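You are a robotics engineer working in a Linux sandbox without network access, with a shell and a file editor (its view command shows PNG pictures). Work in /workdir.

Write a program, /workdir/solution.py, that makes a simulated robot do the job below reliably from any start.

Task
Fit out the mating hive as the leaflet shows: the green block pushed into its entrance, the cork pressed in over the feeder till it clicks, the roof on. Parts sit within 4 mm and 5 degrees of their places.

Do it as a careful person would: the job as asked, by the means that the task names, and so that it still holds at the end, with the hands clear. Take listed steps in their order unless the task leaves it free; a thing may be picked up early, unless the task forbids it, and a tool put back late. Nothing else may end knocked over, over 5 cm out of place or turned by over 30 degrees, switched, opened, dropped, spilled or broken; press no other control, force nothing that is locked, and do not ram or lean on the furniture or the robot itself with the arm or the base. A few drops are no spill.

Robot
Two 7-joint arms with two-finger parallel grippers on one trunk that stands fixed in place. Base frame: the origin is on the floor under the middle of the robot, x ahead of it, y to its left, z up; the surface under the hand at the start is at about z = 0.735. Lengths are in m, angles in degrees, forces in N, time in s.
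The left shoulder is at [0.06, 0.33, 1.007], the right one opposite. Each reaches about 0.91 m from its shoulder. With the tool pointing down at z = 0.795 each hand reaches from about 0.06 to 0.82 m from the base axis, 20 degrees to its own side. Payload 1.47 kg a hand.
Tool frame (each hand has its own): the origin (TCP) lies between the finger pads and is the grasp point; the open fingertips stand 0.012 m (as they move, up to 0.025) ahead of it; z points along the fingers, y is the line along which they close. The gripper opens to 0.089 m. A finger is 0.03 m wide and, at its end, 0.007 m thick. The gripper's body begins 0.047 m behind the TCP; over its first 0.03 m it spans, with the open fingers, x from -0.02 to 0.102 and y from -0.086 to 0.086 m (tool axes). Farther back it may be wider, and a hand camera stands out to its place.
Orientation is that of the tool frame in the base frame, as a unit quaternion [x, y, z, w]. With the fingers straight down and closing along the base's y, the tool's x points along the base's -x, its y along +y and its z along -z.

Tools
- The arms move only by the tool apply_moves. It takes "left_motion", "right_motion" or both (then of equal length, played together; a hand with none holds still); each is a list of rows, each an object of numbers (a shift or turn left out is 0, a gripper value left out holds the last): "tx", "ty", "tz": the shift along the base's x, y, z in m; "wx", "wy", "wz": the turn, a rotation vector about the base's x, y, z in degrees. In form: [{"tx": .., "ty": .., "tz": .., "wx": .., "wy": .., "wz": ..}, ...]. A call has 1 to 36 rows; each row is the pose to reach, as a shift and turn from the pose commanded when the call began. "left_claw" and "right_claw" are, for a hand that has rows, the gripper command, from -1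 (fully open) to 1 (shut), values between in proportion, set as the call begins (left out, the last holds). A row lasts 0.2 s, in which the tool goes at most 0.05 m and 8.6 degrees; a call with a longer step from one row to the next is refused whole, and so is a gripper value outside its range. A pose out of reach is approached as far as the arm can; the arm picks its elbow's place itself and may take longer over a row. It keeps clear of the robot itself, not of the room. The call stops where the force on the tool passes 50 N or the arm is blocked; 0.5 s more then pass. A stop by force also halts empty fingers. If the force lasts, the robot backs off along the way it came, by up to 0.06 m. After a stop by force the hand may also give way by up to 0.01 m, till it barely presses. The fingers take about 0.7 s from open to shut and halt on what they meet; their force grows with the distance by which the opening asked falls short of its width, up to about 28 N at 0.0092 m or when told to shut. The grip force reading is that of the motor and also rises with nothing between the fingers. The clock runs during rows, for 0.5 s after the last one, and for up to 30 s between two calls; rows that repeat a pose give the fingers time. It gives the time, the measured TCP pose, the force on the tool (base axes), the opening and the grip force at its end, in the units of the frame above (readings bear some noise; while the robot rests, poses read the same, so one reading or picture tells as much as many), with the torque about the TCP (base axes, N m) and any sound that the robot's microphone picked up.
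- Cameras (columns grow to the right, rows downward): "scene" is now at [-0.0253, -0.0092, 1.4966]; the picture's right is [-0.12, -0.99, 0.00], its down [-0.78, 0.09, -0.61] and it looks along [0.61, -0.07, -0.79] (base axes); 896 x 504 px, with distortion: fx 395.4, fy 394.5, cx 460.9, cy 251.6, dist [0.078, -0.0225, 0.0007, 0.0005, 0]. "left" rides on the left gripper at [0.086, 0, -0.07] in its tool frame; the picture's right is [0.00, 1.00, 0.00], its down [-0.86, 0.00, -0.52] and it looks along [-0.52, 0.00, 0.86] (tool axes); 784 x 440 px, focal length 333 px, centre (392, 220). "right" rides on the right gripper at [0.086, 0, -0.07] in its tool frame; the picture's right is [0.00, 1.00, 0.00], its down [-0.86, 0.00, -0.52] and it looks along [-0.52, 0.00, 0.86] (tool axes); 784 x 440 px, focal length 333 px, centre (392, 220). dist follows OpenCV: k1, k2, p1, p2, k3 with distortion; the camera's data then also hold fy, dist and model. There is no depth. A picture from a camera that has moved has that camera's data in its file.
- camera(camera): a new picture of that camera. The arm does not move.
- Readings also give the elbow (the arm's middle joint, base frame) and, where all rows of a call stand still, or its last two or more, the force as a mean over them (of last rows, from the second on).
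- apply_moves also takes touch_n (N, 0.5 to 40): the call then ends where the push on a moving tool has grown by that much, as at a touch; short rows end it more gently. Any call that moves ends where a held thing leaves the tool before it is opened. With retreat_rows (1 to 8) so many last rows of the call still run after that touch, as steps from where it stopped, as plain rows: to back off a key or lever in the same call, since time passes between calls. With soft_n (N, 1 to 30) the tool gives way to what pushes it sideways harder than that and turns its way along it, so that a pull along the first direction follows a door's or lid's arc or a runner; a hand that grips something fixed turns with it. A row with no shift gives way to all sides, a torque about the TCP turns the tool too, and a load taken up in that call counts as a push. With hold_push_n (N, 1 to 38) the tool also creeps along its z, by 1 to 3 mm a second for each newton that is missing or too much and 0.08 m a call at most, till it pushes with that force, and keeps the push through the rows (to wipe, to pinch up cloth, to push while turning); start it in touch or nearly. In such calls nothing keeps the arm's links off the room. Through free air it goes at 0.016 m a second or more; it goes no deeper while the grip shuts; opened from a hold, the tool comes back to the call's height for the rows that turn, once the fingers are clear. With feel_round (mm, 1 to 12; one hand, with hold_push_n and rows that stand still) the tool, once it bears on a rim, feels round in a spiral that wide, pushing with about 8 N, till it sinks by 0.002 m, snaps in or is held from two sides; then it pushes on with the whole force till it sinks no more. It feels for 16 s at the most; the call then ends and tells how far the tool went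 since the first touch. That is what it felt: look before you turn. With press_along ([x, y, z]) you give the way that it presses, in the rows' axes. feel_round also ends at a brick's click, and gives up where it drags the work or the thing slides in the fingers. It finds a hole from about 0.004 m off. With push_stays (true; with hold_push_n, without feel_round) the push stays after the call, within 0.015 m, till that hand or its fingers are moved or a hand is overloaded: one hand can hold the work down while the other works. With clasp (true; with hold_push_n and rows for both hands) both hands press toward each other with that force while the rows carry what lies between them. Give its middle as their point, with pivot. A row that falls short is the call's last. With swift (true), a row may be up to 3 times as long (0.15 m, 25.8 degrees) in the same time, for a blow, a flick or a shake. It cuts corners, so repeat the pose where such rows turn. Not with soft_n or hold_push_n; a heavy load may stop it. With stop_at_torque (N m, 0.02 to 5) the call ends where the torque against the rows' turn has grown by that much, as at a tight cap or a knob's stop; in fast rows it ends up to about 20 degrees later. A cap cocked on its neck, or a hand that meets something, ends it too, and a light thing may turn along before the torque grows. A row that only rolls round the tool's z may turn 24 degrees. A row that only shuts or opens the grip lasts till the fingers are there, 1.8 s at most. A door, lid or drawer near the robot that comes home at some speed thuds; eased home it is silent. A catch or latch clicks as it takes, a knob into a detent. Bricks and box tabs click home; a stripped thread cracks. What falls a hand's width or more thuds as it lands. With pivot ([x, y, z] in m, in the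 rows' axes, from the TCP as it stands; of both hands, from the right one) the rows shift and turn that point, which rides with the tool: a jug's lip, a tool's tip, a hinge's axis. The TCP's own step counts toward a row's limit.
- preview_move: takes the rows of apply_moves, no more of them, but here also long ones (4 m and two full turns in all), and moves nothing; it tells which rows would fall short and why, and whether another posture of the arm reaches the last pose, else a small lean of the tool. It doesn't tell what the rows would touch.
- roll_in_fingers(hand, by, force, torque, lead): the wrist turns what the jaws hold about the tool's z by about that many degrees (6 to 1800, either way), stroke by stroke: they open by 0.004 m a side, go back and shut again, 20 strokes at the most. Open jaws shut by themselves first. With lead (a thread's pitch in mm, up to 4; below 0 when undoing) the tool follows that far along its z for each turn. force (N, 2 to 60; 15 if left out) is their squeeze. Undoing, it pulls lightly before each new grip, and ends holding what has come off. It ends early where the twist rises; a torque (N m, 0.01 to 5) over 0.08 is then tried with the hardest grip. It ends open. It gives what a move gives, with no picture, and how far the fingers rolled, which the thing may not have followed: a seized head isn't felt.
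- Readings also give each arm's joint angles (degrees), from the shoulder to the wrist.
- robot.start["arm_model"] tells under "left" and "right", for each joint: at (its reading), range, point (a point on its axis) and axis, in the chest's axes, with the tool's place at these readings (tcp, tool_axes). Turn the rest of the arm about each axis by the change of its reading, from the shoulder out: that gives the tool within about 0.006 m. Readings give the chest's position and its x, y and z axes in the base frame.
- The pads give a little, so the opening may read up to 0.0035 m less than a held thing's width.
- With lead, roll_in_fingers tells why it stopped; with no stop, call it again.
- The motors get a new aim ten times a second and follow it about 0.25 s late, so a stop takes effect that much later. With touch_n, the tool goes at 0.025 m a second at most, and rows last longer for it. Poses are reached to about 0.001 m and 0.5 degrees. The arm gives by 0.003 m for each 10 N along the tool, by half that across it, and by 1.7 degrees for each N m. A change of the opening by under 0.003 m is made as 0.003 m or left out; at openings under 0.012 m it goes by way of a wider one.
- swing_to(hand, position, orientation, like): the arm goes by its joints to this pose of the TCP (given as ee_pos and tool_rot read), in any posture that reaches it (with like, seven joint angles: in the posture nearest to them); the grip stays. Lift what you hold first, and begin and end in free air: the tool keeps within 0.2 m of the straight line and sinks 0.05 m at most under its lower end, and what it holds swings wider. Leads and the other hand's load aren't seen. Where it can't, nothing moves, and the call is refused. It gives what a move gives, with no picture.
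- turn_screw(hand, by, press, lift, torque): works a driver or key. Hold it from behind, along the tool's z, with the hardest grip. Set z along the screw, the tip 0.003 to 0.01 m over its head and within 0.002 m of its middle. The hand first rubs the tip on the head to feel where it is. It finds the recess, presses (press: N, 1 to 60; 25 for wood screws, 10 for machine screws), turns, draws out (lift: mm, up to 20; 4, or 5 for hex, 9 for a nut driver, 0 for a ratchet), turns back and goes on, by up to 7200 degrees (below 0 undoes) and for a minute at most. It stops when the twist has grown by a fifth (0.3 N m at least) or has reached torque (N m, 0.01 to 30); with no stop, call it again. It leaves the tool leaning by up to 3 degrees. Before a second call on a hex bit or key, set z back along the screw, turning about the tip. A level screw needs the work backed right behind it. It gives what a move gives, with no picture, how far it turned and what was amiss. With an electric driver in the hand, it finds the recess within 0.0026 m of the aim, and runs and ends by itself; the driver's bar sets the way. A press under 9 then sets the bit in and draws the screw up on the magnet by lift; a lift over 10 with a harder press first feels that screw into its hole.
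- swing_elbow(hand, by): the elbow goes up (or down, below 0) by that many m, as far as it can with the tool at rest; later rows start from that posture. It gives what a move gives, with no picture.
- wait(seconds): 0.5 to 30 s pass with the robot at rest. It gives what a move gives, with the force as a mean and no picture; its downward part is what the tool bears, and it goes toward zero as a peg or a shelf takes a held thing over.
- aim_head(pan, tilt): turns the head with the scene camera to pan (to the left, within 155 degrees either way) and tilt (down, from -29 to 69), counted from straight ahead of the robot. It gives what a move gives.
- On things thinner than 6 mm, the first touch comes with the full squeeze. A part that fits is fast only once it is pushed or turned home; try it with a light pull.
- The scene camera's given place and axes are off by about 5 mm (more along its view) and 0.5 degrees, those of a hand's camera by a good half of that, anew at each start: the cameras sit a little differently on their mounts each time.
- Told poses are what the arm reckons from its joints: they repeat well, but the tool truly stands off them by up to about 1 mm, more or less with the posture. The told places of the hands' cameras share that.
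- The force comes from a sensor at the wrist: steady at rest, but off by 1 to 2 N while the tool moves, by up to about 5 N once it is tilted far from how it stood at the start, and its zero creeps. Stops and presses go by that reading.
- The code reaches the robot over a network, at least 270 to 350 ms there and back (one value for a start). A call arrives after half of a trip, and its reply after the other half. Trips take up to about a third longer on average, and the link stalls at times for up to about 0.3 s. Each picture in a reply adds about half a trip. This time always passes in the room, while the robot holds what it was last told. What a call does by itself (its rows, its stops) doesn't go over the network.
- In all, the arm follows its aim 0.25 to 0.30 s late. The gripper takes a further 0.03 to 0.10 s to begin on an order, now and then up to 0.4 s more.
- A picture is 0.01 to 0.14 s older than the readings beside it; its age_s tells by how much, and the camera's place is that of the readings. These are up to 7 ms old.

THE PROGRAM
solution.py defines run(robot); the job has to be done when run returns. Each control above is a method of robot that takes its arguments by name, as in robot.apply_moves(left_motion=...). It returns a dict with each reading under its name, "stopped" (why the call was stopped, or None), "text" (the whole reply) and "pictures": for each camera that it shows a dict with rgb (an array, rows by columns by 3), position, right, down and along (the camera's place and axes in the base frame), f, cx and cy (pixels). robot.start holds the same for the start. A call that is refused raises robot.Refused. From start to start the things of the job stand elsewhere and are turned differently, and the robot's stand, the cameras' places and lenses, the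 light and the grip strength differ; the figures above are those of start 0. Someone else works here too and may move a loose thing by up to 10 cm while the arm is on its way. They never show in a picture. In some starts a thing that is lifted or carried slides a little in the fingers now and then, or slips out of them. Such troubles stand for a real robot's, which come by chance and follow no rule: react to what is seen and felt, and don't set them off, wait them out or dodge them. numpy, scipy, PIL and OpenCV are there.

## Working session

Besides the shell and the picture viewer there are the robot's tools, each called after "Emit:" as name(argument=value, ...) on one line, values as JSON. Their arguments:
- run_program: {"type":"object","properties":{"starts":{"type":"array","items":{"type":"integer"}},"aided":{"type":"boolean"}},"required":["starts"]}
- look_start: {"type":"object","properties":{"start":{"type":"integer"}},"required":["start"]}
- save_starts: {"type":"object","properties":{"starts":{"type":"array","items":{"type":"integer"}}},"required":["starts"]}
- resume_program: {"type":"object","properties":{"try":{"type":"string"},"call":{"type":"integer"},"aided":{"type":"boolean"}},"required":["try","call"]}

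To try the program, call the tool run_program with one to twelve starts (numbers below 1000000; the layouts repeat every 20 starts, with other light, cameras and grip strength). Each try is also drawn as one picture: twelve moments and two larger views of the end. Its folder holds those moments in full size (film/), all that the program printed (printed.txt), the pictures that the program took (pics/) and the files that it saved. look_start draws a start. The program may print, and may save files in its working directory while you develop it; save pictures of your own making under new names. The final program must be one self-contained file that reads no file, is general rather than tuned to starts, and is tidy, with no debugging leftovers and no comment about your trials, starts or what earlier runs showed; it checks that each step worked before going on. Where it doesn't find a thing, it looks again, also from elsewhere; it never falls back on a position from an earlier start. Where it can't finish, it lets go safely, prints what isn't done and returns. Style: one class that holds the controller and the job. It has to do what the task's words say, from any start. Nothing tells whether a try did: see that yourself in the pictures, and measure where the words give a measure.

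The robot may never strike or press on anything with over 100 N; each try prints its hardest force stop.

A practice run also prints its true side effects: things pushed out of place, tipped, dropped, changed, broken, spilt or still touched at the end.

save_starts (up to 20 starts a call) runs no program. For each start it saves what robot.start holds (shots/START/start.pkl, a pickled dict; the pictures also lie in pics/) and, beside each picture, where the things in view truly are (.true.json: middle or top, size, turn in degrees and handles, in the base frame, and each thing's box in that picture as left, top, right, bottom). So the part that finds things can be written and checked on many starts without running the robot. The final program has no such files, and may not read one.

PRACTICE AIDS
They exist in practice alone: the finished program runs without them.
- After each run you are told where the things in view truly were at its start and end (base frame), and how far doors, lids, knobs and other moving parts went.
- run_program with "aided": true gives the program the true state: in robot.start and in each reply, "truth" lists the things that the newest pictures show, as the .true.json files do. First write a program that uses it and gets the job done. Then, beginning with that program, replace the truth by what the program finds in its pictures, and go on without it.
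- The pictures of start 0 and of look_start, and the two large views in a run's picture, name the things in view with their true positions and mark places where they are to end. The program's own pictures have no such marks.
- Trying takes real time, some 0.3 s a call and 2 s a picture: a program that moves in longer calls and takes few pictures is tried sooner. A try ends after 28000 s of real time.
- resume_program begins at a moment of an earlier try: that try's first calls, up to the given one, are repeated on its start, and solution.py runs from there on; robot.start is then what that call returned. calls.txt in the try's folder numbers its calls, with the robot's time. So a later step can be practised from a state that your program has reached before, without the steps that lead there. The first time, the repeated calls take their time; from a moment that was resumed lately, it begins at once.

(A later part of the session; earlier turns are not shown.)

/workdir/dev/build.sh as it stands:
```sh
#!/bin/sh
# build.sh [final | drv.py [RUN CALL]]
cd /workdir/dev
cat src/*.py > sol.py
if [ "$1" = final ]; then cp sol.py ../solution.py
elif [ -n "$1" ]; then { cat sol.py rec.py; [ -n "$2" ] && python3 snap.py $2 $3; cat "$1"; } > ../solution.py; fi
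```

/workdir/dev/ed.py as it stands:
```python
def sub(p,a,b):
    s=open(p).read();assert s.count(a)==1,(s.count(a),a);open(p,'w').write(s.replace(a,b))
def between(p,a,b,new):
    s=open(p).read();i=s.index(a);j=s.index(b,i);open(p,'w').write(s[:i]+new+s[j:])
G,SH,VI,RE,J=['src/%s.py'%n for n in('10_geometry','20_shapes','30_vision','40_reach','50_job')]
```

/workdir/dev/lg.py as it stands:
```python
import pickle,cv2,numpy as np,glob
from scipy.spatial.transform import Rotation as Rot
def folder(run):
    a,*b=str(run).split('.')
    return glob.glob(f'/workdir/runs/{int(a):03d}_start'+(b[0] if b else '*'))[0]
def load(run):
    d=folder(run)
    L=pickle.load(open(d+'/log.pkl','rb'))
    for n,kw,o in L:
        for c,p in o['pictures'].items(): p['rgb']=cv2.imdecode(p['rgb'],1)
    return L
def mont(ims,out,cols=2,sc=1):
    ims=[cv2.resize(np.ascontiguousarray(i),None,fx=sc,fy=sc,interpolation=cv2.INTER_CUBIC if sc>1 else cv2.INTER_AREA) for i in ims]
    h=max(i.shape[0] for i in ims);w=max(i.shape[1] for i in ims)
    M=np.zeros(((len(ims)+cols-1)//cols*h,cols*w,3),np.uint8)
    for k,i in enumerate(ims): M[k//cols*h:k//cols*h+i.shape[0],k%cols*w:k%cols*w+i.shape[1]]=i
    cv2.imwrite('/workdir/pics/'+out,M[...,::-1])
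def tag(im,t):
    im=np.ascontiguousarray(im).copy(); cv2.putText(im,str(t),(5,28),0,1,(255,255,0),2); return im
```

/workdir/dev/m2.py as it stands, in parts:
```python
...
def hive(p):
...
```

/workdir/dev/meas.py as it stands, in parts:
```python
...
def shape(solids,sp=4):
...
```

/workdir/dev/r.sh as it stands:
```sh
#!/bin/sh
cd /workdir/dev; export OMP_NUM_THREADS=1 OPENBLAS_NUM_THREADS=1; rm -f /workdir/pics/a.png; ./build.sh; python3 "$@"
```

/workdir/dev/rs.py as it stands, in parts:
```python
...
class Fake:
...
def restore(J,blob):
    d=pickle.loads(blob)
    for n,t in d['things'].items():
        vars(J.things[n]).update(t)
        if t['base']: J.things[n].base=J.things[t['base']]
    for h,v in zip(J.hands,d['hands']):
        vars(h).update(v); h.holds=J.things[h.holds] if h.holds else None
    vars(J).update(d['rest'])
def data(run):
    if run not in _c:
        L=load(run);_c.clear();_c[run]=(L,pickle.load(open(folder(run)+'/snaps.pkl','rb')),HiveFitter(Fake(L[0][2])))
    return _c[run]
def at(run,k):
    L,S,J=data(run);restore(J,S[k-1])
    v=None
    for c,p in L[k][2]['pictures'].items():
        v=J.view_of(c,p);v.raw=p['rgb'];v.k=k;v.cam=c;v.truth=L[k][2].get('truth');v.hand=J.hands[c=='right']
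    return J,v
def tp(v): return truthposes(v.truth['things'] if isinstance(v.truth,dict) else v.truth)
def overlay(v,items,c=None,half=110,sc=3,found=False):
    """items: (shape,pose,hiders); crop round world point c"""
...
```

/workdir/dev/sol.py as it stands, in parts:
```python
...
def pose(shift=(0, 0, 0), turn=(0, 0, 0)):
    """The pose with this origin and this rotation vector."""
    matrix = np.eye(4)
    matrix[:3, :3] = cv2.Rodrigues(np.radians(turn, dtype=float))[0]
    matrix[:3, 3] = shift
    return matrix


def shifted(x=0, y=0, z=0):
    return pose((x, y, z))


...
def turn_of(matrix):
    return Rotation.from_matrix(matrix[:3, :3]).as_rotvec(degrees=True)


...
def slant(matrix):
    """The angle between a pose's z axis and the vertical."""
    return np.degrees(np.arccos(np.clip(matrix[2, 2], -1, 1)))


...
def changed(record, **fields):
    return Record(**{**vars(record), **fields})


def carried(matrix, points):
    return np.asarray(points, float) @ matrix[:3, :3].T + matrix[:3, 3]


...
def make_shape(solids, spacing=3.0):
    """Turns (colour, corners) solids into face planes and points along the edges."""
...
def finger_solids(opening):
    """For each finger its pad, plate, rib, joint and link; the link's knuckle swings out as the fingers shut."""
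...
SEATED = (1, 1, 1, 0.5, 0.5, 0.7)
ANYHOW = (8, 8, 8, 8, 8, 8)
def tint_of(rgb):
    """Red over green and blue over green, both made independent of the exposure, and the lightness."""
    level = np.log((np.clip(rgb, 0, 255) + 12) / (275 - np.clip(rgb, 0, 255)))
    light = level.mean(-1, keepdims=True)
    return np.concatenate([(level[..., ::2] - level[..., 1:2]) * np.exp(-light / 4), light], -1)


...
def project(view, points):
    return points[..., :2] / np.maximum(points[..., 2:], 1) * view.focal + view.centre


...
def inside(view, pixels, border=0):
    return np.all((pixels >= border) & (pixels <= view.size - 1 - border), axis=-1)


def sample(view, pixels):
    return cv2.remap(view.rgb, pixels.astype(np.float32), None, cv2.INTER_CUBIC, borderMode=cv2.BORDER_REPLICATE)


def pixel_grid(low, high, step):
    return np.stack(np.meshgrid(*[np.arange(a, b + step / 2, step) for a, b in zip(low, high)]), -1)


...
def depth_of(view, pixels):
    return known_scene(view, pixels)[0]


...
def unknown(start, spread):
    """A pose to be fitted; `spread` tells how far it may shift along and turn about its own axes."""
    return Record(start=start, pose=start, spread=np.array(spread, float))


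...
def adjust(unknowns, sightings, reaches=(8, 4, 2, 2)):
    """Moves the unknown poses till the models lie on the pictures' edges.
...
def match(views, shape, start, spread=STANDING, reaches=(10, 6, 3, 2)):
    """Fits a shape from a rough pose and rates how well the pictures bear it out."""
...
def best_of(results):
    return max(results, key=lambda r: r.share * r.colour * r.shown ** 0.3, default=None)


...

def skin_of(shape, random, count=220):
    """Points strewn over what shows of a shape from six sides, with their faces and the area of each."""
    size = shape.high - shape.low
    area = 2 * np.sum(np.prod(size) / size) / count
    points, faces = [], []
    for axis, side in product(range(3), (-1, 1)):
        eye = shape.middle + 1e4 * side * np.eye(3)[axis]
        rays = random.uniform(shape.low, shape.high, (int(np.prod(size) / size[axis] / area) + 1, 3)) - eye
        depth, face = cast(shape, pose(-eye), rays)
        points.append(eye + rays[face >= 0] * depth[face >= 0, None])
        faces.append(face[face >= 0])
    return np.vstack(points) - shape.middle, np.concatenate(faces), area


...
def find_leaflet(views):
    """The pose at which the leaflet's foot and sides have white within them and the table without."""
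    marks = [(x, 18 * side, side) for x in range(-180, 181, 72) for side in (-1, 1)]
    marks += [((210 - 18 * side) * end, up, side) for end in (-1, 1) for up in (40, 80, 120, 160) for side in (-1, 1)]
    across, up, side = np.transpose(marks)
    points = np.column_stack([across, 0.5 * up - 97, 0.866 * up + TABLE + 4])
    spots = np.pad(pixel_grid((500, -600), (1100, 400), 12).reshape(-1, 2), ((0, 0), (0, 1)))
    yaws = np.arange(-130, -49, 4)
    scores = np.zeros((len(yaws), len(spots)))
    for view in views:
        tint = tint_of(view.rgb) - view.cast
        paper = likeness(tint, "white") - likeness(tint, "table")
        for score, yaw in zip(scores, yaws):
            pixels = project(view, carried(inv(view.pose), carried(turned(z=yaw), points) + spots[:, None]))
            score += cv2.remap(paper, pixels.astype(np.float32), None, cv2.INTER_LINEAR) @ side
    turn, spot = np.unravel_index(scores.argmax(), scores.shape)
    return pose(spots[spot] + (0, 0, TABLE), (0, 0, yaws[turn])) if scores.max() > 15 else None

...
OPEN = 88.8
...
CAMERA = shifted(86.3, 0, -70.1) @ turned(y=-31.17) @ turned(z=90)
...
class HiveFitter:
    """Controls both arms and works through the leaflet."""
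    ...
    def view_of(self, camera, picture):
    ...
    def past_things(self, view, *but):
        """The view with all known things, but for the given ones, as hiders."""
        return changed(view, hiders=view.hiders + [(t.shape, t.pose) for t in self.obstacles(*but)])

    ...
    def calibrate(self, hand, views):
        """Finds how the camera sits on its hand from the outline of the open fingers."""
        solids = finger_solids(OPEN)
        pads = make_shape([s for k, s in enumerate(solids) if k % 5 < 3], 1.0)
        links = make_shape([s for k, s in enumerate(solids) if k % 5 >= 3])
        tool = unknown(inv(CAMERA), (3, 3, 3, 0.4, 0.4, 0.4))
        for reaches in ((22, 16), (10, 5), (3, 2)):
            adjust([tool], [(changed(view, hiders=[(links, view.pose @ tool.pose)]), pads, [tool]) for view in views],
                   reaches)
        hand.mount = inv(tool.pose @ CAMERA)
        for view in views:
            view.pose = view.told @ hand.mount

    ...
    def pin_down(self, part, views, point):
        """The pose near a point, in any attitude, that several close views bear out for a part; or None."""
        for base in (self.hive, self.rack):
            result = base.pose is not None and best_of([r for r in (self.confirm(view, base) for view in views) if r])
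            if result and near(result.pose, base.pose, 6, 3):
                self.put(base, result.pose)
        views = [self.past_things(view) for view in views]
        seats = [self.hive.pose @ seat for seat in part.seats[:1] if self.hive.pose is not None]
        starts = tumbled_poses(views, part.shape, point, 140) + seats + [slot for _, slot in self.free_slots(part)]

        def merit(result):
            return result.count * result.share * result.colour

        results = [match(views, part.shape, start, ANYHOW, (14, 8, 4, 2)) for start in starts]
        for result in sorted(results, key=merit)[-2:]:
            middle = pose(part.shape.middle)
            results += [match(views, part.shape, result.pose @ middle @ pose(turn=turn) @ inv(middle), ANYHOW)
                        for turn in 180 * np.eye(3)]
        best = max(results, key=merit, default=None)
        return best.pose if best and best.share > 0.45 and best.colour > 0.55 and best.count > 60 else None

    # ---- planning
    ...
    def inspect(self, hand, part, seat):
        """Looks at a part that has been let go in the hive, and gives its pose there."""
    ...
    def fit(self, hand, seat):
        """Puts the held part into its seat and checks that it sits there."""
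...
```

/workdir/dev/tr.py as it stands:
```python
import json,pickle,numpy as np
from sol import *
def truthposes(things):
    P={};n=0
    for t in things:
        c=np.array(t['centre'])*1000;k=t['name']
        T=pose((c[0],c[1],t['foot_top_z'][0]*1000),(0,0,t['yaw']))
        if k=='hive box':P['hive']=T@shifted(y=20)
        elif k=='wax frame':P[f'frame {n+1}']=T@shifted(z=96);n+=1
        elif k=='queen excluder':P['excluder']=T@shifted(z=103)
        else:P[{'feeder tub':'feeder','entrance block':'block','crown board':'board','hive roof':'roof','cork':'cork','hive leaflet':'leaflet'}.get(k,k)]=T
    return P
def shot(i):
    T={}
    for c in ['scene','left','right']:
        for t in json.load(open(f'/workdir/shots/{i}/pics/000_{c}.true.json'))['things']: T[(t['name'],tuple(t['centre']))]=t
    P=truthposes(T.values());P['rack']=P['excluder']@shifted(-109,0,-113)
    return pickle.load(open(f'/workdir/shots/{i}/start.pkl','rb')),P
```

View /workdir/pics/a.png

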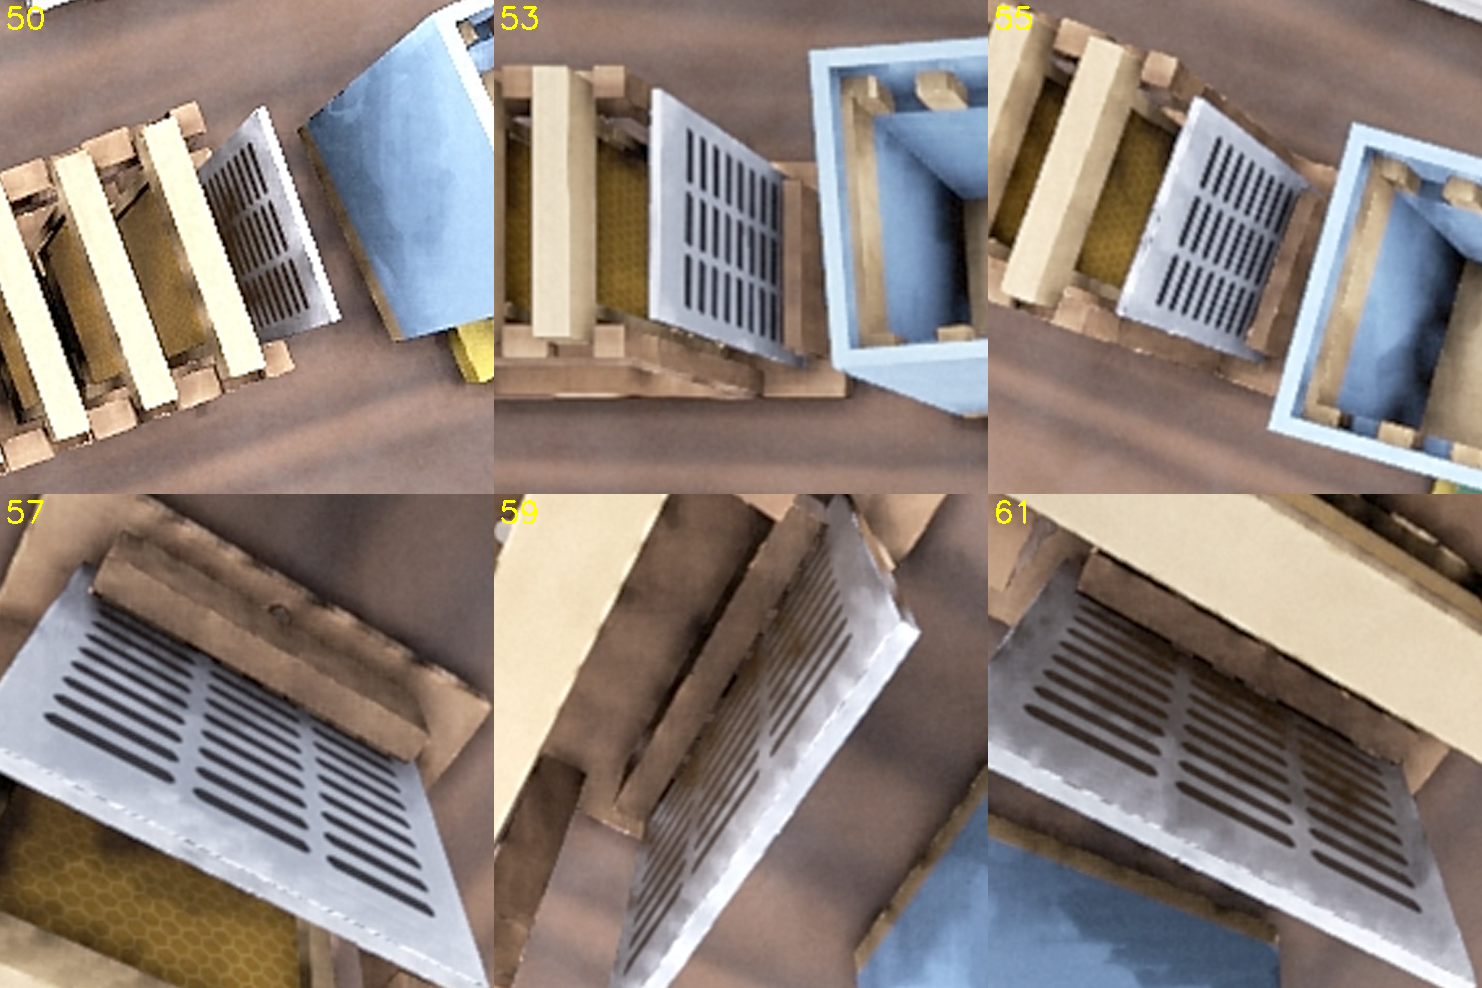

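```bash
cd /workdir/dev; cat > x.py <<'E'
from rs import *
ims=[]
def rect(v,T):
    g=pixel_grid((-60,-112),(60,8),0.25)[::-1];P=np.dstack([0*g[...,0],g[...,0],g[...,1]])
    P[...,0]=2*np.sign(carried(inv(T),v.pose[:3,3])[0])
    u=project(v,carried(inv(v.pose)@T,P));im=cv2.remap(v.raw,u.astype(np.float32),None,cv2.INTER_CUBIC)
    for z in range(0,-110,-10): cv2.line(im,(0,int((8-z)*4)),(20,int((8-z)*4)),(255,0,0))
    for y in range(-50,60,10): cv2.line(im,(int((60+y)*4),0),(int((60+y)*4),20),(255,0,0))
    return tag(im,v.k)
for run,ks in (('17.0',(53,57,61)),('17.14',(62,68,77))):
    for k in ks:
        J,v=at(run,k);T=tp(v)['excluder'];r=match([J.past_things(v,J.things['excluder'])],J.things['excluder'].shape,T,SEATED)
        ims.append(rect(v,r.pose))
mont(ims,'a.png',3)
E
./r.sh x.py
```

```text
(no output)
```

View /workdir/pics/a.png

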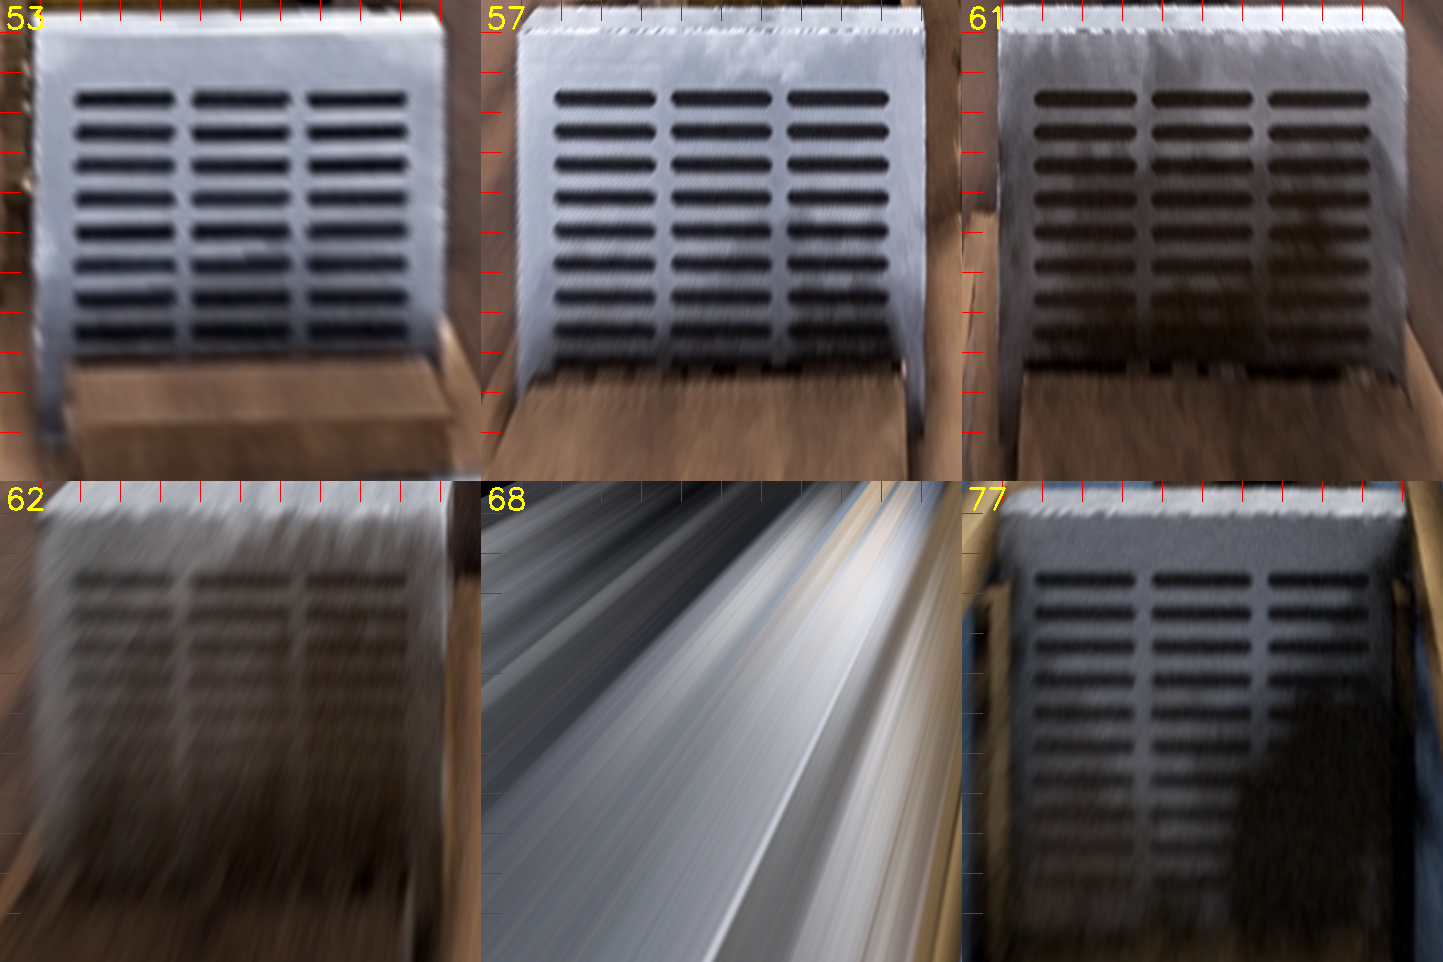

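```bash
cd /workdir/dev; python3 - <<'E'
from ed import *
between(J,"        tool = unknown(inv(CAMERA), (3, 3, 3","        for view in views:\n            view.pose = view.told @ hand.mount",'''        fits = []
        for depth in range(-12, 13, 4):
            tool = changed(unknown(inv(CAMERA), (3, 3, 3, 0.4, 0.4, 0.4)), pose=shifted(z=depth) @ inv(CAMERA))
            for reaches in ((22, 16), (10, 5), (3, 2)):
                found = adjust([tool], [(changed(view, hiders=[(links, view.pose @ tool.pose)]), pads, [tool])
                                        for view in views], reaches)
            fits.append((sum(f.count for f in found), tool.pose))
        self.fits = fits
        hand.mount = inv(max(fits, key=lambda fit: fit[0])[1] @ CAMERA)
''')
E
cat > x.py <<'E'
from rs import *
import glob,time
def six(T): return '[%.1f %.1f %.1f | %.2f %.2f %.2f]'%(*T[:3,3],*turn_of(T))
done=set()
for d in sorted(glob.glob('/workdir/runs/01[247]_start*')):
    i=d.split('start')[-1]
    if i in done: continue
    done.add(i)
    L=pickle.load(open(d+'/log.pkl','rb'))[:15]
    for n,kw,o in L:
        for c,p in o['pictures'].items(): p['rgb']=cv2.imdecode(p['rgb'],1)
    J=HiveFitter(Fake(L[0][2]))
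    for h in J.hands:
        vs=[J.view_of(h.side,o['pictures'][h.side]) for n,kw,o in L if h.side in o['pictures']][:3]
        t0=time.time();J.calibrate(h,vs)
        print(i,h.side[0],six(h.mount),[(c,round(float(inv(p@CAMERA)[2,3]),1)) for c,p in J.fits],'%.0fs'%(time.time()-t0),flush=True)
E
./r.sh x.py
```

```text
0 l [-0.4 -1.3 -2.9 | 0.20 -0.38 -0.04] [(765, -2.9), (764, -2.9), (764, -2.9), (764, -2.9), (763, -2.9), (762, -2.9), (763, -2.9)] 2s
0 r [2.3 0.3 5.5 | -0.15 -0.21 -0.26] [(470, 5.5), (471, 5.5), (470, 5.5), (471, 5.5), (468, 5.5), (409, 5.2), (236, -0.8)] 1s
1 l [-0.0 0.2 1.0 | 0.12 0.17 0.38] [(752, 1.0), (753, 1.0), (753, 1.0), (753, 1.0), (753, 1.0), (752, 1.0), (753, 1.0)] 2s
1 r [-0.3 1.6 -1.6 | 0.06 -0.06 0.03] [(425, -0.7), (490, -1.6), (487, -1.7), (487, -1.7), (487, -1.7), (487, -1.7), (486, -1.7)] 1s
11 l [3.5 0.2 -3.2 | -0.00 -0.22 0.20] [(721, -3.2), (650, -1.7), (653, -1.7), (649, -1.7), (650, -1.7), (651, -1.7), (649, -1.7)] 2s
11 r [-0.6 -0.4 0.3 | -0.02 0.12 0.17] [(486, 0.3), (486, 0.3), (486, 0.3), (486, 0.3), (486, 0.3), (486, 0.3), (486, 0.3)] 1s
12 l [-2.0 1.0 -2.2 | -0.11 0.17 -0.25] [(764, -2.2), (765, -2.2), (765, -2.2), (765, -2.2), (765, -2.2), (765, -2.2), (764, -2.2)] 2s
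12 r [-1.4 -0.9 -3.4 | -0.09 -0.07 0.06] [(520, -3.4), (522, -3.4), (522, -3.4), (522, -3.4), (522, -3.4), (522, -3.4), (522, -3.4)] 1s
3 l [-2.9 -1.0 3.8 | 0.07 0.05 -0.23] [(169, 3.8), (169, 3.8), (169, 3.8), (169, 3.8), (170, 3.8), (170, 3.8), (170, 3.8)] 0s
3 r [-1.5 -0.7 3.0 | -0.11 0.19 -0.11] [(164, 3.0), (164, 3.0), (164, 3.0), (164, 3.0), (164, 3.0), (164, 3.0), (164, 3.0)] 0s
5 l [0.2 -0.5 -0.4 | -0.14 -0.15 -0.21] [(837, -0.4), (837, -0.4), (837, -0.4), (837, -0.4), (837, -0.4), (837, -0.4), (837, -0.4)] 2s
5 r [1.0 -1.3 -5.1 | 0.05 0.21 0.01] [(519, -5.1), (519, -5.1), (519, -5.1), (519, -5.1), (519, -5.1), (519, -5.1), (519, -5.1)] 1s
14 l [0.7 -1.5 -2.9 | 0.03 -0.19 0.09] [(809, -2.9), (808, -2.9), (809, -2.9), (808, -2.9), (808, -2.9), (809, -2.9), (809, -2.9)] 1s
14 r [0.3 1.1 -1.5 | 0.36 -0.17 -0.10] [(804, -1.5), (803, -1.5), (804, -1.5), (803, -1.5), (803, -1.5), (804, -1.5), (804, -1.5)] 1s
15 l [-0.8 -0.7 1.7 | 0.10 0.21 0.51] [(804, 1.7), (804, 1.7), (804, 1.7), (804, 1.7), (804, 1.7), (803, 1.7), (803, 1.7)] 2s
15 r [4.5 -0.1 6.3 | -0.27 -0.04 -0.30] [(812, 6.3), (812, 6.3), (812, 6.3), (812, 6.3), (812, 6.3), (811, 6.3), (811, 6.3)] 2s
16 l [-0.7 0.0 4.9 | 0.18 -0.03 0.39] [(822, 4.9), (822, 4.9), (824, 4.9), (824, 4.9), (822, 4.9), (823, 4.9), (823, 4.9)] 2s
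16 r [3.7 0.4 0.2 | -0.18 0.33 0.12] [(815, 0.2), (815, 0.2), (815, 0.2), (817, 0.2), (816, 0.2), (817, 0.2), (815, 0.2)] 2s
2 l [1.2 -0.2 8.3 | 0.11 0.02 0.02] [(762, 8.3), (762, 8.3), (764, 8.3), (761, 8.3), (761, 8.3), (761, 8.3), (262, -3.3)] 2s
2 r [-0.3 1.6 -1.0 | 0.16 -0.02 0.02] [(828, -1.0), (828, -1.0), (828, -1.0), (828, -1.0), (828, -1.0), (828, -1.0), (828, -1.0)] 2s
4 l [-0.5 -0.5 -6.1 | 0.05 0.14 0.11] [(495, 3.0), (505, 2.6), (509, 2.6), (799, -6.1), (798, -6.1), (798, -6.1), (798, -6.1)] 2s
4 r [-0.4 1.1 4.5 | -0.05 -0.28 0.16] [(828, 4.5), (828, 4.5), (828, 4.5), (828, 4.5), (828, 4.5), (827, 4.5), (828, 4.5)] 2s
6 l [-0.3 1.6 -6.2 | 0.02 -0.13 0.03] [(508, 3.2), (565, 1.2), (559, 1.2), (561, 1.2), (802, -6.2), (801, -6.2), (802, -6.2)] 2s
6 r [0.9 -0.6 3.0 | -0.13 0.28 -0.09] [(812, 3.0), (812, 3.0), (812, 3.0), (812, 3.0), (812, 3.0), (813, 3.0), (813, 3.0)] 2s
8 l [-3.3 0.4 0.8 | -0.29 0.09 -0.06] [(800, 0.8), (801, 0.8), (800, 0.8), (800, 0.8), (800, 0.8), (800, 0.8), (800, 0.8)] 2s
8 r [-0.8 1.9 -4.6 | 0.06 0.34 -0.17] [(559, 4.2), (801, -2.6), (816, -4.6), (861, -4.6), (862, -4.6), (861, -4.6), (862, -4.6)] 2s
```

```bash
cd /workdir/dev; python3 - <<'E'
from ed import *
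sub(J,'''        for depth in range(-12, 13, 4):
            tool = changed(unknown(inv(CAMERA), (3, 3, 3, 0.4, 0.4, 0.4)), pose=shifted(z=depth) @ inv(CAMERA))''','''        for guess in product((-3, 0, 3), [0], (-9, -3, 3, 9)):
            tool = changed(unknown(inv(CAMERA), (3, 3, 3, 0.4, 0.4, 0.4)), pose=pose(guess) @ inv(CAMERA))''')
E
sed -i 's/\[(c,round(float(inv(p@CAMERA)\[2,3\]),1)) for c,p in J.fits\]/[c for c,p in J.fits]/' x.py; ./r.sh x.py
```

```text
0 l [-0.4 -1.3 -2.9 | 0.20 -0.38 -0.04] [764, 764, 764, 763, 763, 764, 764, 764, 297, 763, 764, 763] 3s
0 r [2.3 0.3 5.5 | -0.15 -0.21 -0.26] [471, 471, 470, 471, 471, 470, 471, 351, 471, 470, 349, 231] 2s
1 l [-0.0 0.2 1.0 | 0.12 0.17 0.38] [753, 752, 753, 753, 753, 753, 753, 753, 754, 753, 753, 753] 3s
1 r [-0.3 1.6 -1.7 | 0.07 -0.06 0.03] [425, 487, 487, 487, 424, 487, 486, 487, 488, 487, 487, 486] 2s
11 l [3.5 0.2 -3.2 | 0.01 -0.22 0.19] [653, 649, 650, 645, 643, 653, 648, 652, 307, 707, 653, 649] 3s
11 r [-0.6 -0.5 0.3 | -0.02 0.12 0.17] [486, 486, 486, 486, 486, 486, 486, 486, 486, 486, 486, 486] 2s
12 l [-2.0 1.0 -2.2 | -0.11 0.17 -0.25] [725, 763, 764, 764, 763, 765, 765, 765, 764, 765, 764, 765] 3s
12 r [-1.4 -0.9 -3.4 | -0.09 -0.07 0.06] [520, 522, 522, 522, 522, 522, 522, 522, 522, 522, 522, 522] 2s
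3 l [-2.9 -1.0 3.8 | 0.07 0.06 -0.23] [170, 169, 169, 79, 170, 169, 169, 170, 170, 170, 169, 170] 1s
3 r [-1.5 -0.7 3.0 | -0.11 0.19 -0.11] [164, 164, 164, 164, 165, 164, 164, 164, 164, 164, 164, 164] 1s
5 l [0.2 -0.5 -0.4 | -0.14 -0.15 -0.21] [837, 837, 837, 837, 837, 837, 837, 837, 836, 837, 837, 837] 3s
5 r [1.0 -1.3 -5.1 | 0.05 0.21 0.01] [519, 519, 519, 519, 519, 519, 519, 519, 521, 519, 519, 519] 2s
14 l [0.7 -1.5 -2.9 | 0.03 -0.19 0.09] [808, 808, 808, 809, 809, 809, 808, 809, 808, 809, 809, 809] 3s
14 r [0.3 1.1 -1.5 | 0.36 -0.17 -0.10] [803, 804, 804, 803, 803, 803, 804, 803, 804, 803, 803, 804] 3s
15 l [-0.8 -0.7 1.7 | 0.10 0.21 0.51] [804, 803, 804, 803, 804, 803, 804, 804, 804, 803, 803, 803] 3s
15 r [4.5 -0.1 6.3 | -0.27 -0.04 -0.30] [812, 812, 812, 812, 812, 812, 812, 810, 812, 811, 812, 327] 3s
16 l [-0.7 0.0 4.9 | 0.18 -0.03 0.39] [823, 824, 822, 823, 823, 824, 823, 822, 822, 822, 824, 824] 3s
16 r [3.7 0.4 0.2 | -0.18 0.33 0.12] [816, 817, 816, 816, 814, 816, 816, 819, 816, 815, 819, 816] 3s
2 l [1.2 -0.2 8.3 | 0.10 0.02 0.02] [760, 761, 762, 762, 761, 762, 762, 763, 762, 762, 761, 761] 3s
2 r [-0.3 1.6 -1.0 | 0.16 -0.02 0.02] [827, 828, 828, 828, 828, 828, 828, 828, 828, 828, 828, 828] 3s
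4 l [-0.4 -0.5 -6.1 | 0.09 0.14 0.12] [803, 798, 797, 798, 509, 805, 798, 799, 818, 723, 798, 797] 3s
4 r [-0.4 1.1 4.5 | -0.05 -0.28 0.16] [828, 828, 828, 828, 827, 828, 828, 828, 827, 828, 828, 828] 3s
6 l [-0.3 1.6 -6.2 | 0.03 -0.14 0.02] [562, 808, 805, 801, 565, 561, 802, 802, 562, 565, 801, 802] 3s
6 r [0.9 -0.6 3.0 | -0.13 0.27 -0.09] [812, 812, 812, 812, 812, 812, 812, 812, 812, 812, 812, 812] 3s
8 l [-3.3 0.4 0.8 | -0.28 0.08 -0.06] [806, 800, 800, 800, 800, 800, 800, 800, 800, 801, 800, 801] 3s
8 r [-0.8 1.9 -4.6 | 0.06 0.34 -0.17] [565, 861, 862, 861, 571, 862, 861, 862, 868, 862, 862, 862] 3s
```

```bash
cd /workdir/dev; python3 - <<'E'
from ed import *
between(J,"        fits = []\n","        for view in views:\n            view.pose = view.told @ hand.mount",'''
        def fitted(start, rounds):
            tool = changed(unknown(inv(CAMERA), (3, 3, 3, 0.4, 0.4, 0.4)), pose=start)
            for reaches in rounds:
                sightings = [(changed(v, hiders=[(links, v.pose @ tool.pose)]), pads, [tool]) for v in views]
                tool.count = sum(found.count for found in adjust([tool], sightings, reaches))
            return tool

        best = inv(CAMERA)
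        for across, along, rounds in ((3, (-9, -3, 3, 9), [(22, 16), (10, 5), (3, 2)]), (1, (-2, 0, 2), [(4, 3, 2)])):
            fits = [fitted(shifted(x, 0, z) @ best, rounds) for x in (-across, 0, across) for z in along]
            best = max(fits, key=lambda fit: fit.count).pose
        self.fits = [(f.count,0) for f in fits]
        hand.mount = inv(best @ CAMERA)
''')
E
./r.sh x.py
```

```text
0 l [-0.4 -1.3 -2.9 | 0.22 -0.38 -0.04] [464, 764, 758, 777, 763, 759, 488, 764, 755] 4s
0 r [2.4 0.3 5.5 | -0.15 -0.22 -0.23] [475, 472, 467, 473, 470, 467, 241, 472, 466] 2s
1 l [-0.0 0.2 1.0 | 0.12 0.17 0.38] [451, 752, 745, 760, 753, 749, 411, 754, 751] 4s
1 r [-0.3 1.6 -1.7 | 0.07 -0.06 0.03] [424, 486, 484, 498, 486, 483, 427, 487, 482] 3s
11 l [3.5 0.3 -3.2 | 0.02 -0.22 0.18] [645, 692, 687, 650, 692, 686, 638, 693, 686] 4s
11 r [-0.6 -0.4 0.3 | -0.02 0.12 0.17] [480, 486, 483, 492, 486, 483, 294, 486, 483] 2s
12 l [-2.0 1.1 -2.2 | -0.10 0.17 -0.25] [707, 764, 758, 778, 764, 757, 514, 762, 761] 4s
12 r [-1.4 -0.9 -3.4 | -0.09 -0.07 0.06] [316, 523, 515, 522, 522, 516, 314, 523, 515] 2s
3 l [-2.9 -1.0 3.8 | 0.07 0.05 -0.23] [171, 169, 167, 170, 169, 167, 103, 169, 168] 1s
3 r [-1.5 -0.7 3.0 | -0.13 0.19 -0.11] [168, 164, 161, 167, 164, 162, 158, 164, 161] 1s
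5 l [0.2 -0.5 -0.4 | -0.13 -0.16 -0.21] [508, 837, 837, 844, 837, 831, 499, 836, 834] 4s
5 r [1.0 -1.3 -5.1 | 0.05 0.21 0.01] [451, 519, 514, 522, 519, 514, 521, 519, 514] 2s
14 l [0.7 -1.5 -2.9 | 0.05 -0.19 0.09] [440, 809, 802, 817, 809, 803, 494, 808, 803] 4s
14 r [0.3 1.1 -1.5 | 0.35 -0.17 -0.11] [740, 806, 793, 813, 806, 794, 813, 806, 795] 4s
15 l [-0.8 -0.7 1.7 | 0.09 0.21 0.52] [462, 803, 798, 809, 803, 797, 398, 802, 796] 4s
15 r [4.5 -0.1 6.3 | -0.27 -0.04 -0.30] [430, 813, 808, 820, 812, 807, 396, 812, 807] 3s
16 l [-0.7 0.0 4.9 | 0.18 -0.03 0.39] [433, 825, 818, 829, 823, 816, 461, 824, 816] 3s
16 r [3.7 0.4 0.2 | -0.17 0.34 0.12] [524, 816, 813, 823, 816, 812, 457, 816, 813] 4s
2 l [1.1 -0.3 8.4 | 0.09 0.05 -0.00] [774, 762, 757, 768, 764, 758, 392, 763, 757] 3s
2 r [-0.3 1.6 -1.0 | 0.16 -0.02 0.02] [682, 827, 822, 840, 828, 822, 424, 827, 824] 4s
4 l [-0.4 -0.5 -6.1 | 0.08 0.14 0.11] [759, 798, 792, 809, 799, 794, 701, 797, 795] 4s
4 r [-0.4 1.1 4.6 | -0.06 -0.28 0.16] [410, 828, 820, 836, 829, 823, 411, 830, 824] 3s
6 l [-0.4 3.0 -8.4 | 0.06 -0.11 0.00] [505, 839, 764, 793, 802, 878, 456, 795, 777] 4s
6 r [0.9 -0.6 3.0 | -0.14 0.27 -0.09] [739, 812, 806, 818, 813, 807, 429, 813, 805] 4s
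8 l [-3.3 0.4 0.8 | -0.29 0.08 -0.06] [466, 800, 794, 811, 800, 794, 415, 803, 799] 4s
8 r [-0.8 1.9 -4.6 | 0.06 0.34 -0.17] [808, 862, 853, 868, 862, 855, 753, 862, 855] 4s
```

```bash
cd /workdir/dev; cat > y.py <<'E'
from rs import *
def six(T): return '[%.1f %.1f %.1f | %.2f %.2f %.2f]'%(*T[:3,3],*turn_of(T))
L,S,J=data('17.6')
ims=[]
pads=make_shape([s for k,s in enumerate(finger_solids(OPEN)) if k % 5 < 3], 1.0)
for m in (pose((-0.3,1.6,-6.2),(0.03,-0.14,0.02)),pose((-0.4,3.0,-8.4),(0.06,-0.11,0))):
    for k in (7,9,31,49,56,63,81):
        restore(J,S[k-1]);h=J.hands[0];h.mount=m;v=J.view_of('left',L[k][2]['pictures']['left']);v.raw=L[k][2]['pictures']['left']['rgb'];v.k=k;v.truth=L[k][2]['truth']
        P=tp(v)
        if k==9: ims.append(overlay(v,[(pads,h.pose,[])],c=carried(h.pose,(0,44,0)),half=(100,100),sc=4))
        if 'hive' in P:
            r=match([v],J.hive.shape,P['hive'],(8,8,8,.1,.1,3),(12,6,3,2));print(k,six(inv(P['hive'])@r.pose),round(r.share,2))
mont(ims,'a.png',2)
E
./r.sh y.py
```

```text
7 [2.0 1.4 -1.1 | 0.06 -0.03 -0.41] 0.85
9 [2.5 0.9 -1.3 | 0.04 -0.03 -0.51] 0.63
31 [0.0 0.0 0.0 | 0.00 0.00 -0.00] 0.0
49 [1.6 0.3 -1.4 | 0.07 -0.07 0.46] 0.85
56 [1.5 -0.4 -1.4 | 0.05 -0.10 0.02] 0.82
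63 [1.6 1.9 -0.3 | 0.12 -0.05 0.05] 0.86
81 [0.3 2.2 -0.3 | 0.05 -0.13 0.10] 0.82
7 [2.0 0.3 1.2 | 0.06 -0.04 -0.40] 0.85
9 [2.2 -0.1 0.9 | 0.04 -0.03 -0.49] 0.63
31 [0.0 0.0 0.0 | 0.00 0.00 -0.00] 0.0
49 [0.9 0.8 0.9 | 0.03 -0.07 0.49] 0.85
56 [0.8 0.1 0.9 | 0.02 -0.10 0.05] 0.82
63 [1.7 0.7 2.0 | 0.14 -0.06 0.07] 0.86
81 [0.3 1.0 1.9 | 0.02 -0.13 0.14] 0.82
```

View /workdir/pics/a.png

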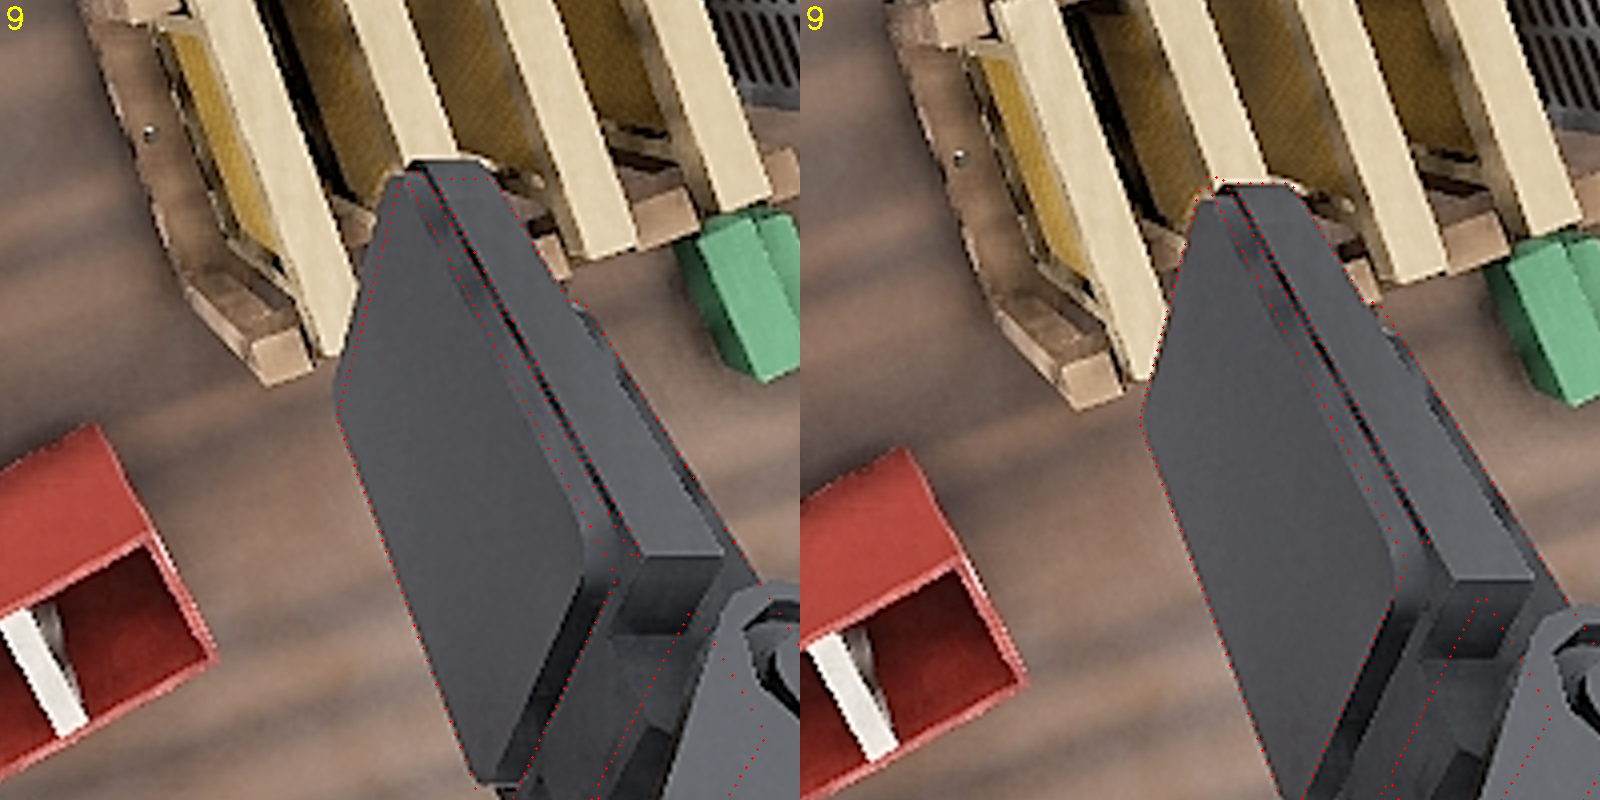

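```bash
cd /workdir/dev; python3 - <<'E'
from ed import *
sub(J,'''        for across, along, rounds in ((3, (-9, -3, 3, 9), [(22, 16), (10, 5), (3, 2)]), (1, (-2, 0, 2), [(4, 3, 2)])):
''','''        for across, along, rounds in ((3, (-9, -3, 3, 9), [(22, 16), (10, 5), (3, 2)]),
                                      (1, (-2, 0, 2), [(4, 3), (2,)])):
''')
E
./r.sh x.py | cut -c1-110;  python3 - <<'E'
from ed import *
sub(J,"        self.fits = [(f.count,0) for f in fits]\n","")
# excluder pattern
sub(VI,"def skin_of(",'''def slots_right_way(views, shape, where):
    """Of the four poses in which the excluder has the same outline, the one that suits its slots."""
    y, z = pixel_grid((-48, -100), (48, -3), 1).reshape(-1, 2).T
    slotted = (np.abs((y + 43.5) % 29 - 14.5) < 12) & ((z + 19.1) % 8.3 < 4.2) & (np.abs(z + 54.4) < 40) & (abs(y) < 42)

    def contrast(option, view):
        side = 2 * np.sign(carried(inv(option), view.pose[:3, 3])[0])
        points = carried(inv(view.pose) @ option, np.column_stack([np.full(len(y), side), y, z]))
        pixels = project(view, points)
        shows = inside(view, pixels) & (depth_of(view, pixels) > points[:, 2])
        light = tint_of(sample(view, pixels[None]))[0, shows, 2]
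        return -np.sum((light - light.mean()) * slotted[shows]) if shows.any() else 0

    options = [where @ pose(shape.middle, (turn, 0, 0)) @ pose(-shape.middle) for turn in range(0, 360, 90)]
    return max(options, key=lambda option: sum(contrast(option, view) for view in views) + 30 * option[2, 2])


def skin_of(''')
sub(J,'''        return best.pose if best and best.share > 0.45 and best.colour > 0.55 and best.count > 60 else None
''','''        if not (best and best.share > 0.45 and best.colour > 0.55 and best.count > 60):
            return None
        return slots_right_way(views, part.shape, best.pose) if part.name == "excluder" else best.pose
''')
E
cat > y.py <<'E'
from rs import *
import sol,inspect
src=inspect.getsource(sol.slots_right_way).replace("    return max(","    print([[round(contrast(o,v)) for v in views] for o in options])\n    return max(")
exec(src)
for run,ks in (('17.0',(57,59,61)),('17.14',(54,56,58))):
    vs=[]
    for k in ks:
        J,v=at(run,k);vs.append(J.past_things(v));T=tp(v)['excluder']
    sh=J.things['excluder'].shape
    r=match(vs,sh,T,ANYHOW);print(r.share,r.colour,r.count,slant(slots_right_way(vs,sh,r.pose)))
E
./r.sh y.py
```

```text
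0 l [-0.4 -1.3 -2.9 | 0.20 -0.38 -0.04] [464, 764, 763, 763, 763, 764, 488, 764, 759] 4s
0 r [2.3 0.3 5.5 | -0.15 -0.21 -0.26] [469, 470, 469, 467, 470, 471, 241, 471, 470] 2s
1 l [-0.0 0.2 1.0 | 0.12 0.17 0.38] [451, 752, 750, 753, 753, 754, 411, 754, 756] 4s
1 r [-0.3 1.6 -1.7 | 0.07 -0.06 0.03] [427, 486, 489, 487, 486, 487, 429, 487, 486] 3s
11 l [3.5 0.2 -3.2 | 0.00 -0.20 0.17] [651, 694, 698, 648, 694, 694, 639, 693, 693] 4s
11 r [-0.6 -0.5 0.3 | -0.02 0.12 0.17] [478, 486, 486, 486, 486, 486, 294, 486, 486] 3s
12 l [-2.0 1.0 -2.2 | -0.11 0.17 -0.25] [710, 764, 763, 765, 764, 762, 515, 762, 766] 4s
12 r [-1.4 -0.9 -3.4 | -0.09 -0.07 0.06] [315, 523, 522, 519, 522, 523, 314, 523, 521] 3s
3 l [-2.9 -1.0 3.8 | 0.06 0.05 -0.23] [170, 169, 169, 169, 169, 169, 99, 169, 170] 1s
3 r [-1.5 -0.7 3.0 | -0.12 0.18 -0.10] [164, 164, 164, 163, 164, 164, 156, 164, 163] 1s
5 l [0.2 -0.5 -0.4 | -0.14 -0.15 -0.21] [508, 837, 841, 837, 837, 837, 499, 836, 839] 4s
5 r [1.0 -1.3 -5.1 | 0.05 0.21 0.01] [451, 519, 520, 519, 519, 520, 518, 519, 520] 3s
14 l [0.7 -1.5 -2.9 | 0.03 -0.19 0.09] [440, 809, 808, 808, 809, 809, 493, 808, 809] 4s
14 r [0.2 1.1 -1.5 | 0.36 -0.15 -0.13] [740, 800, 799, 800, 800, 800, 810, 800, 801] 4s
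15 l [-0.8 -0.7 1.7 | 0.10 0.21 0.52] [459, 803, 803, 803, 803, 802, 398, 802, 797] 4s
15 r [4.5 -0.1 6.3 | -0.27 -0.04 -0.30] [430, 812, 811, 812, 812, 812, 396, 812, 812] 4s
16 l [-0.7 0.0 4.9 | 0.18 -0.03 0.39] [433, 823, 823, 823, 823, 822, 461, 824, 822] 4s
16 r [3.7 0.4 0.2 | -0.18 0.33 0.12] [520, 815, 817, 816, 816, 817, 457, 816, 818] 4s
2 l [1.1 -0.2 8.4 | 0.10 0.06 -0.01] [764, 762, 761, 762, 764, 761, 392, 763, 762] 4s
2 r [-0.3 1.6 -1.0 | 0.16 -0.02 0.02] [685, 827, 828, 827, 828, 828, 421, 827, 829] 4s
4 l [-0.5 -0.5 -6.1 | 0.05 0.14 0.11] [762, 798, 798, 798, 799, 799, 704, 797, 800] 4s
4 r [-0.4 1.1 4.5 | -0.05 -0.28 0.16] [410, 828, 826, 828, 829, 829, 411, 828, 828] 4s
6 l [-0.4 3.0 -8.4 | 0.04 -0.11 0.00] [505, 834, 759, 788, 802, 866, 457, 792, 771] 4s
6 r [0.9 -0.6 3.0 | -0.13 0.28 -0.09] [736, 812, 812, 811, 813, 813, 420, 813, 811] 4s
8 l [-3.3 0.4 0.8 | -0.28 0.08 -0.06] [463, 800, 799, 801, 800, 799, 415, 800, 802] 4s
8 r [-0.8 1.9 -4.6 | 0.06 0.34 -0.17] [811, 862, 859, 861, 862, 861, 754, 862, 861] 4s
[[2251, 967, 1363], [785, 578, 539], [0, 587, 55], [772, 582, 538]]
0.8441558441558441 0.7206529366563101 520 0.09471214136996949
[[1698, 1200, 1369], [537, 455, 532], [-253, 52, 159], [530, 441, 485]]
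0.905940594059406 0.8508403816990193 549 0.11724324455187309
```

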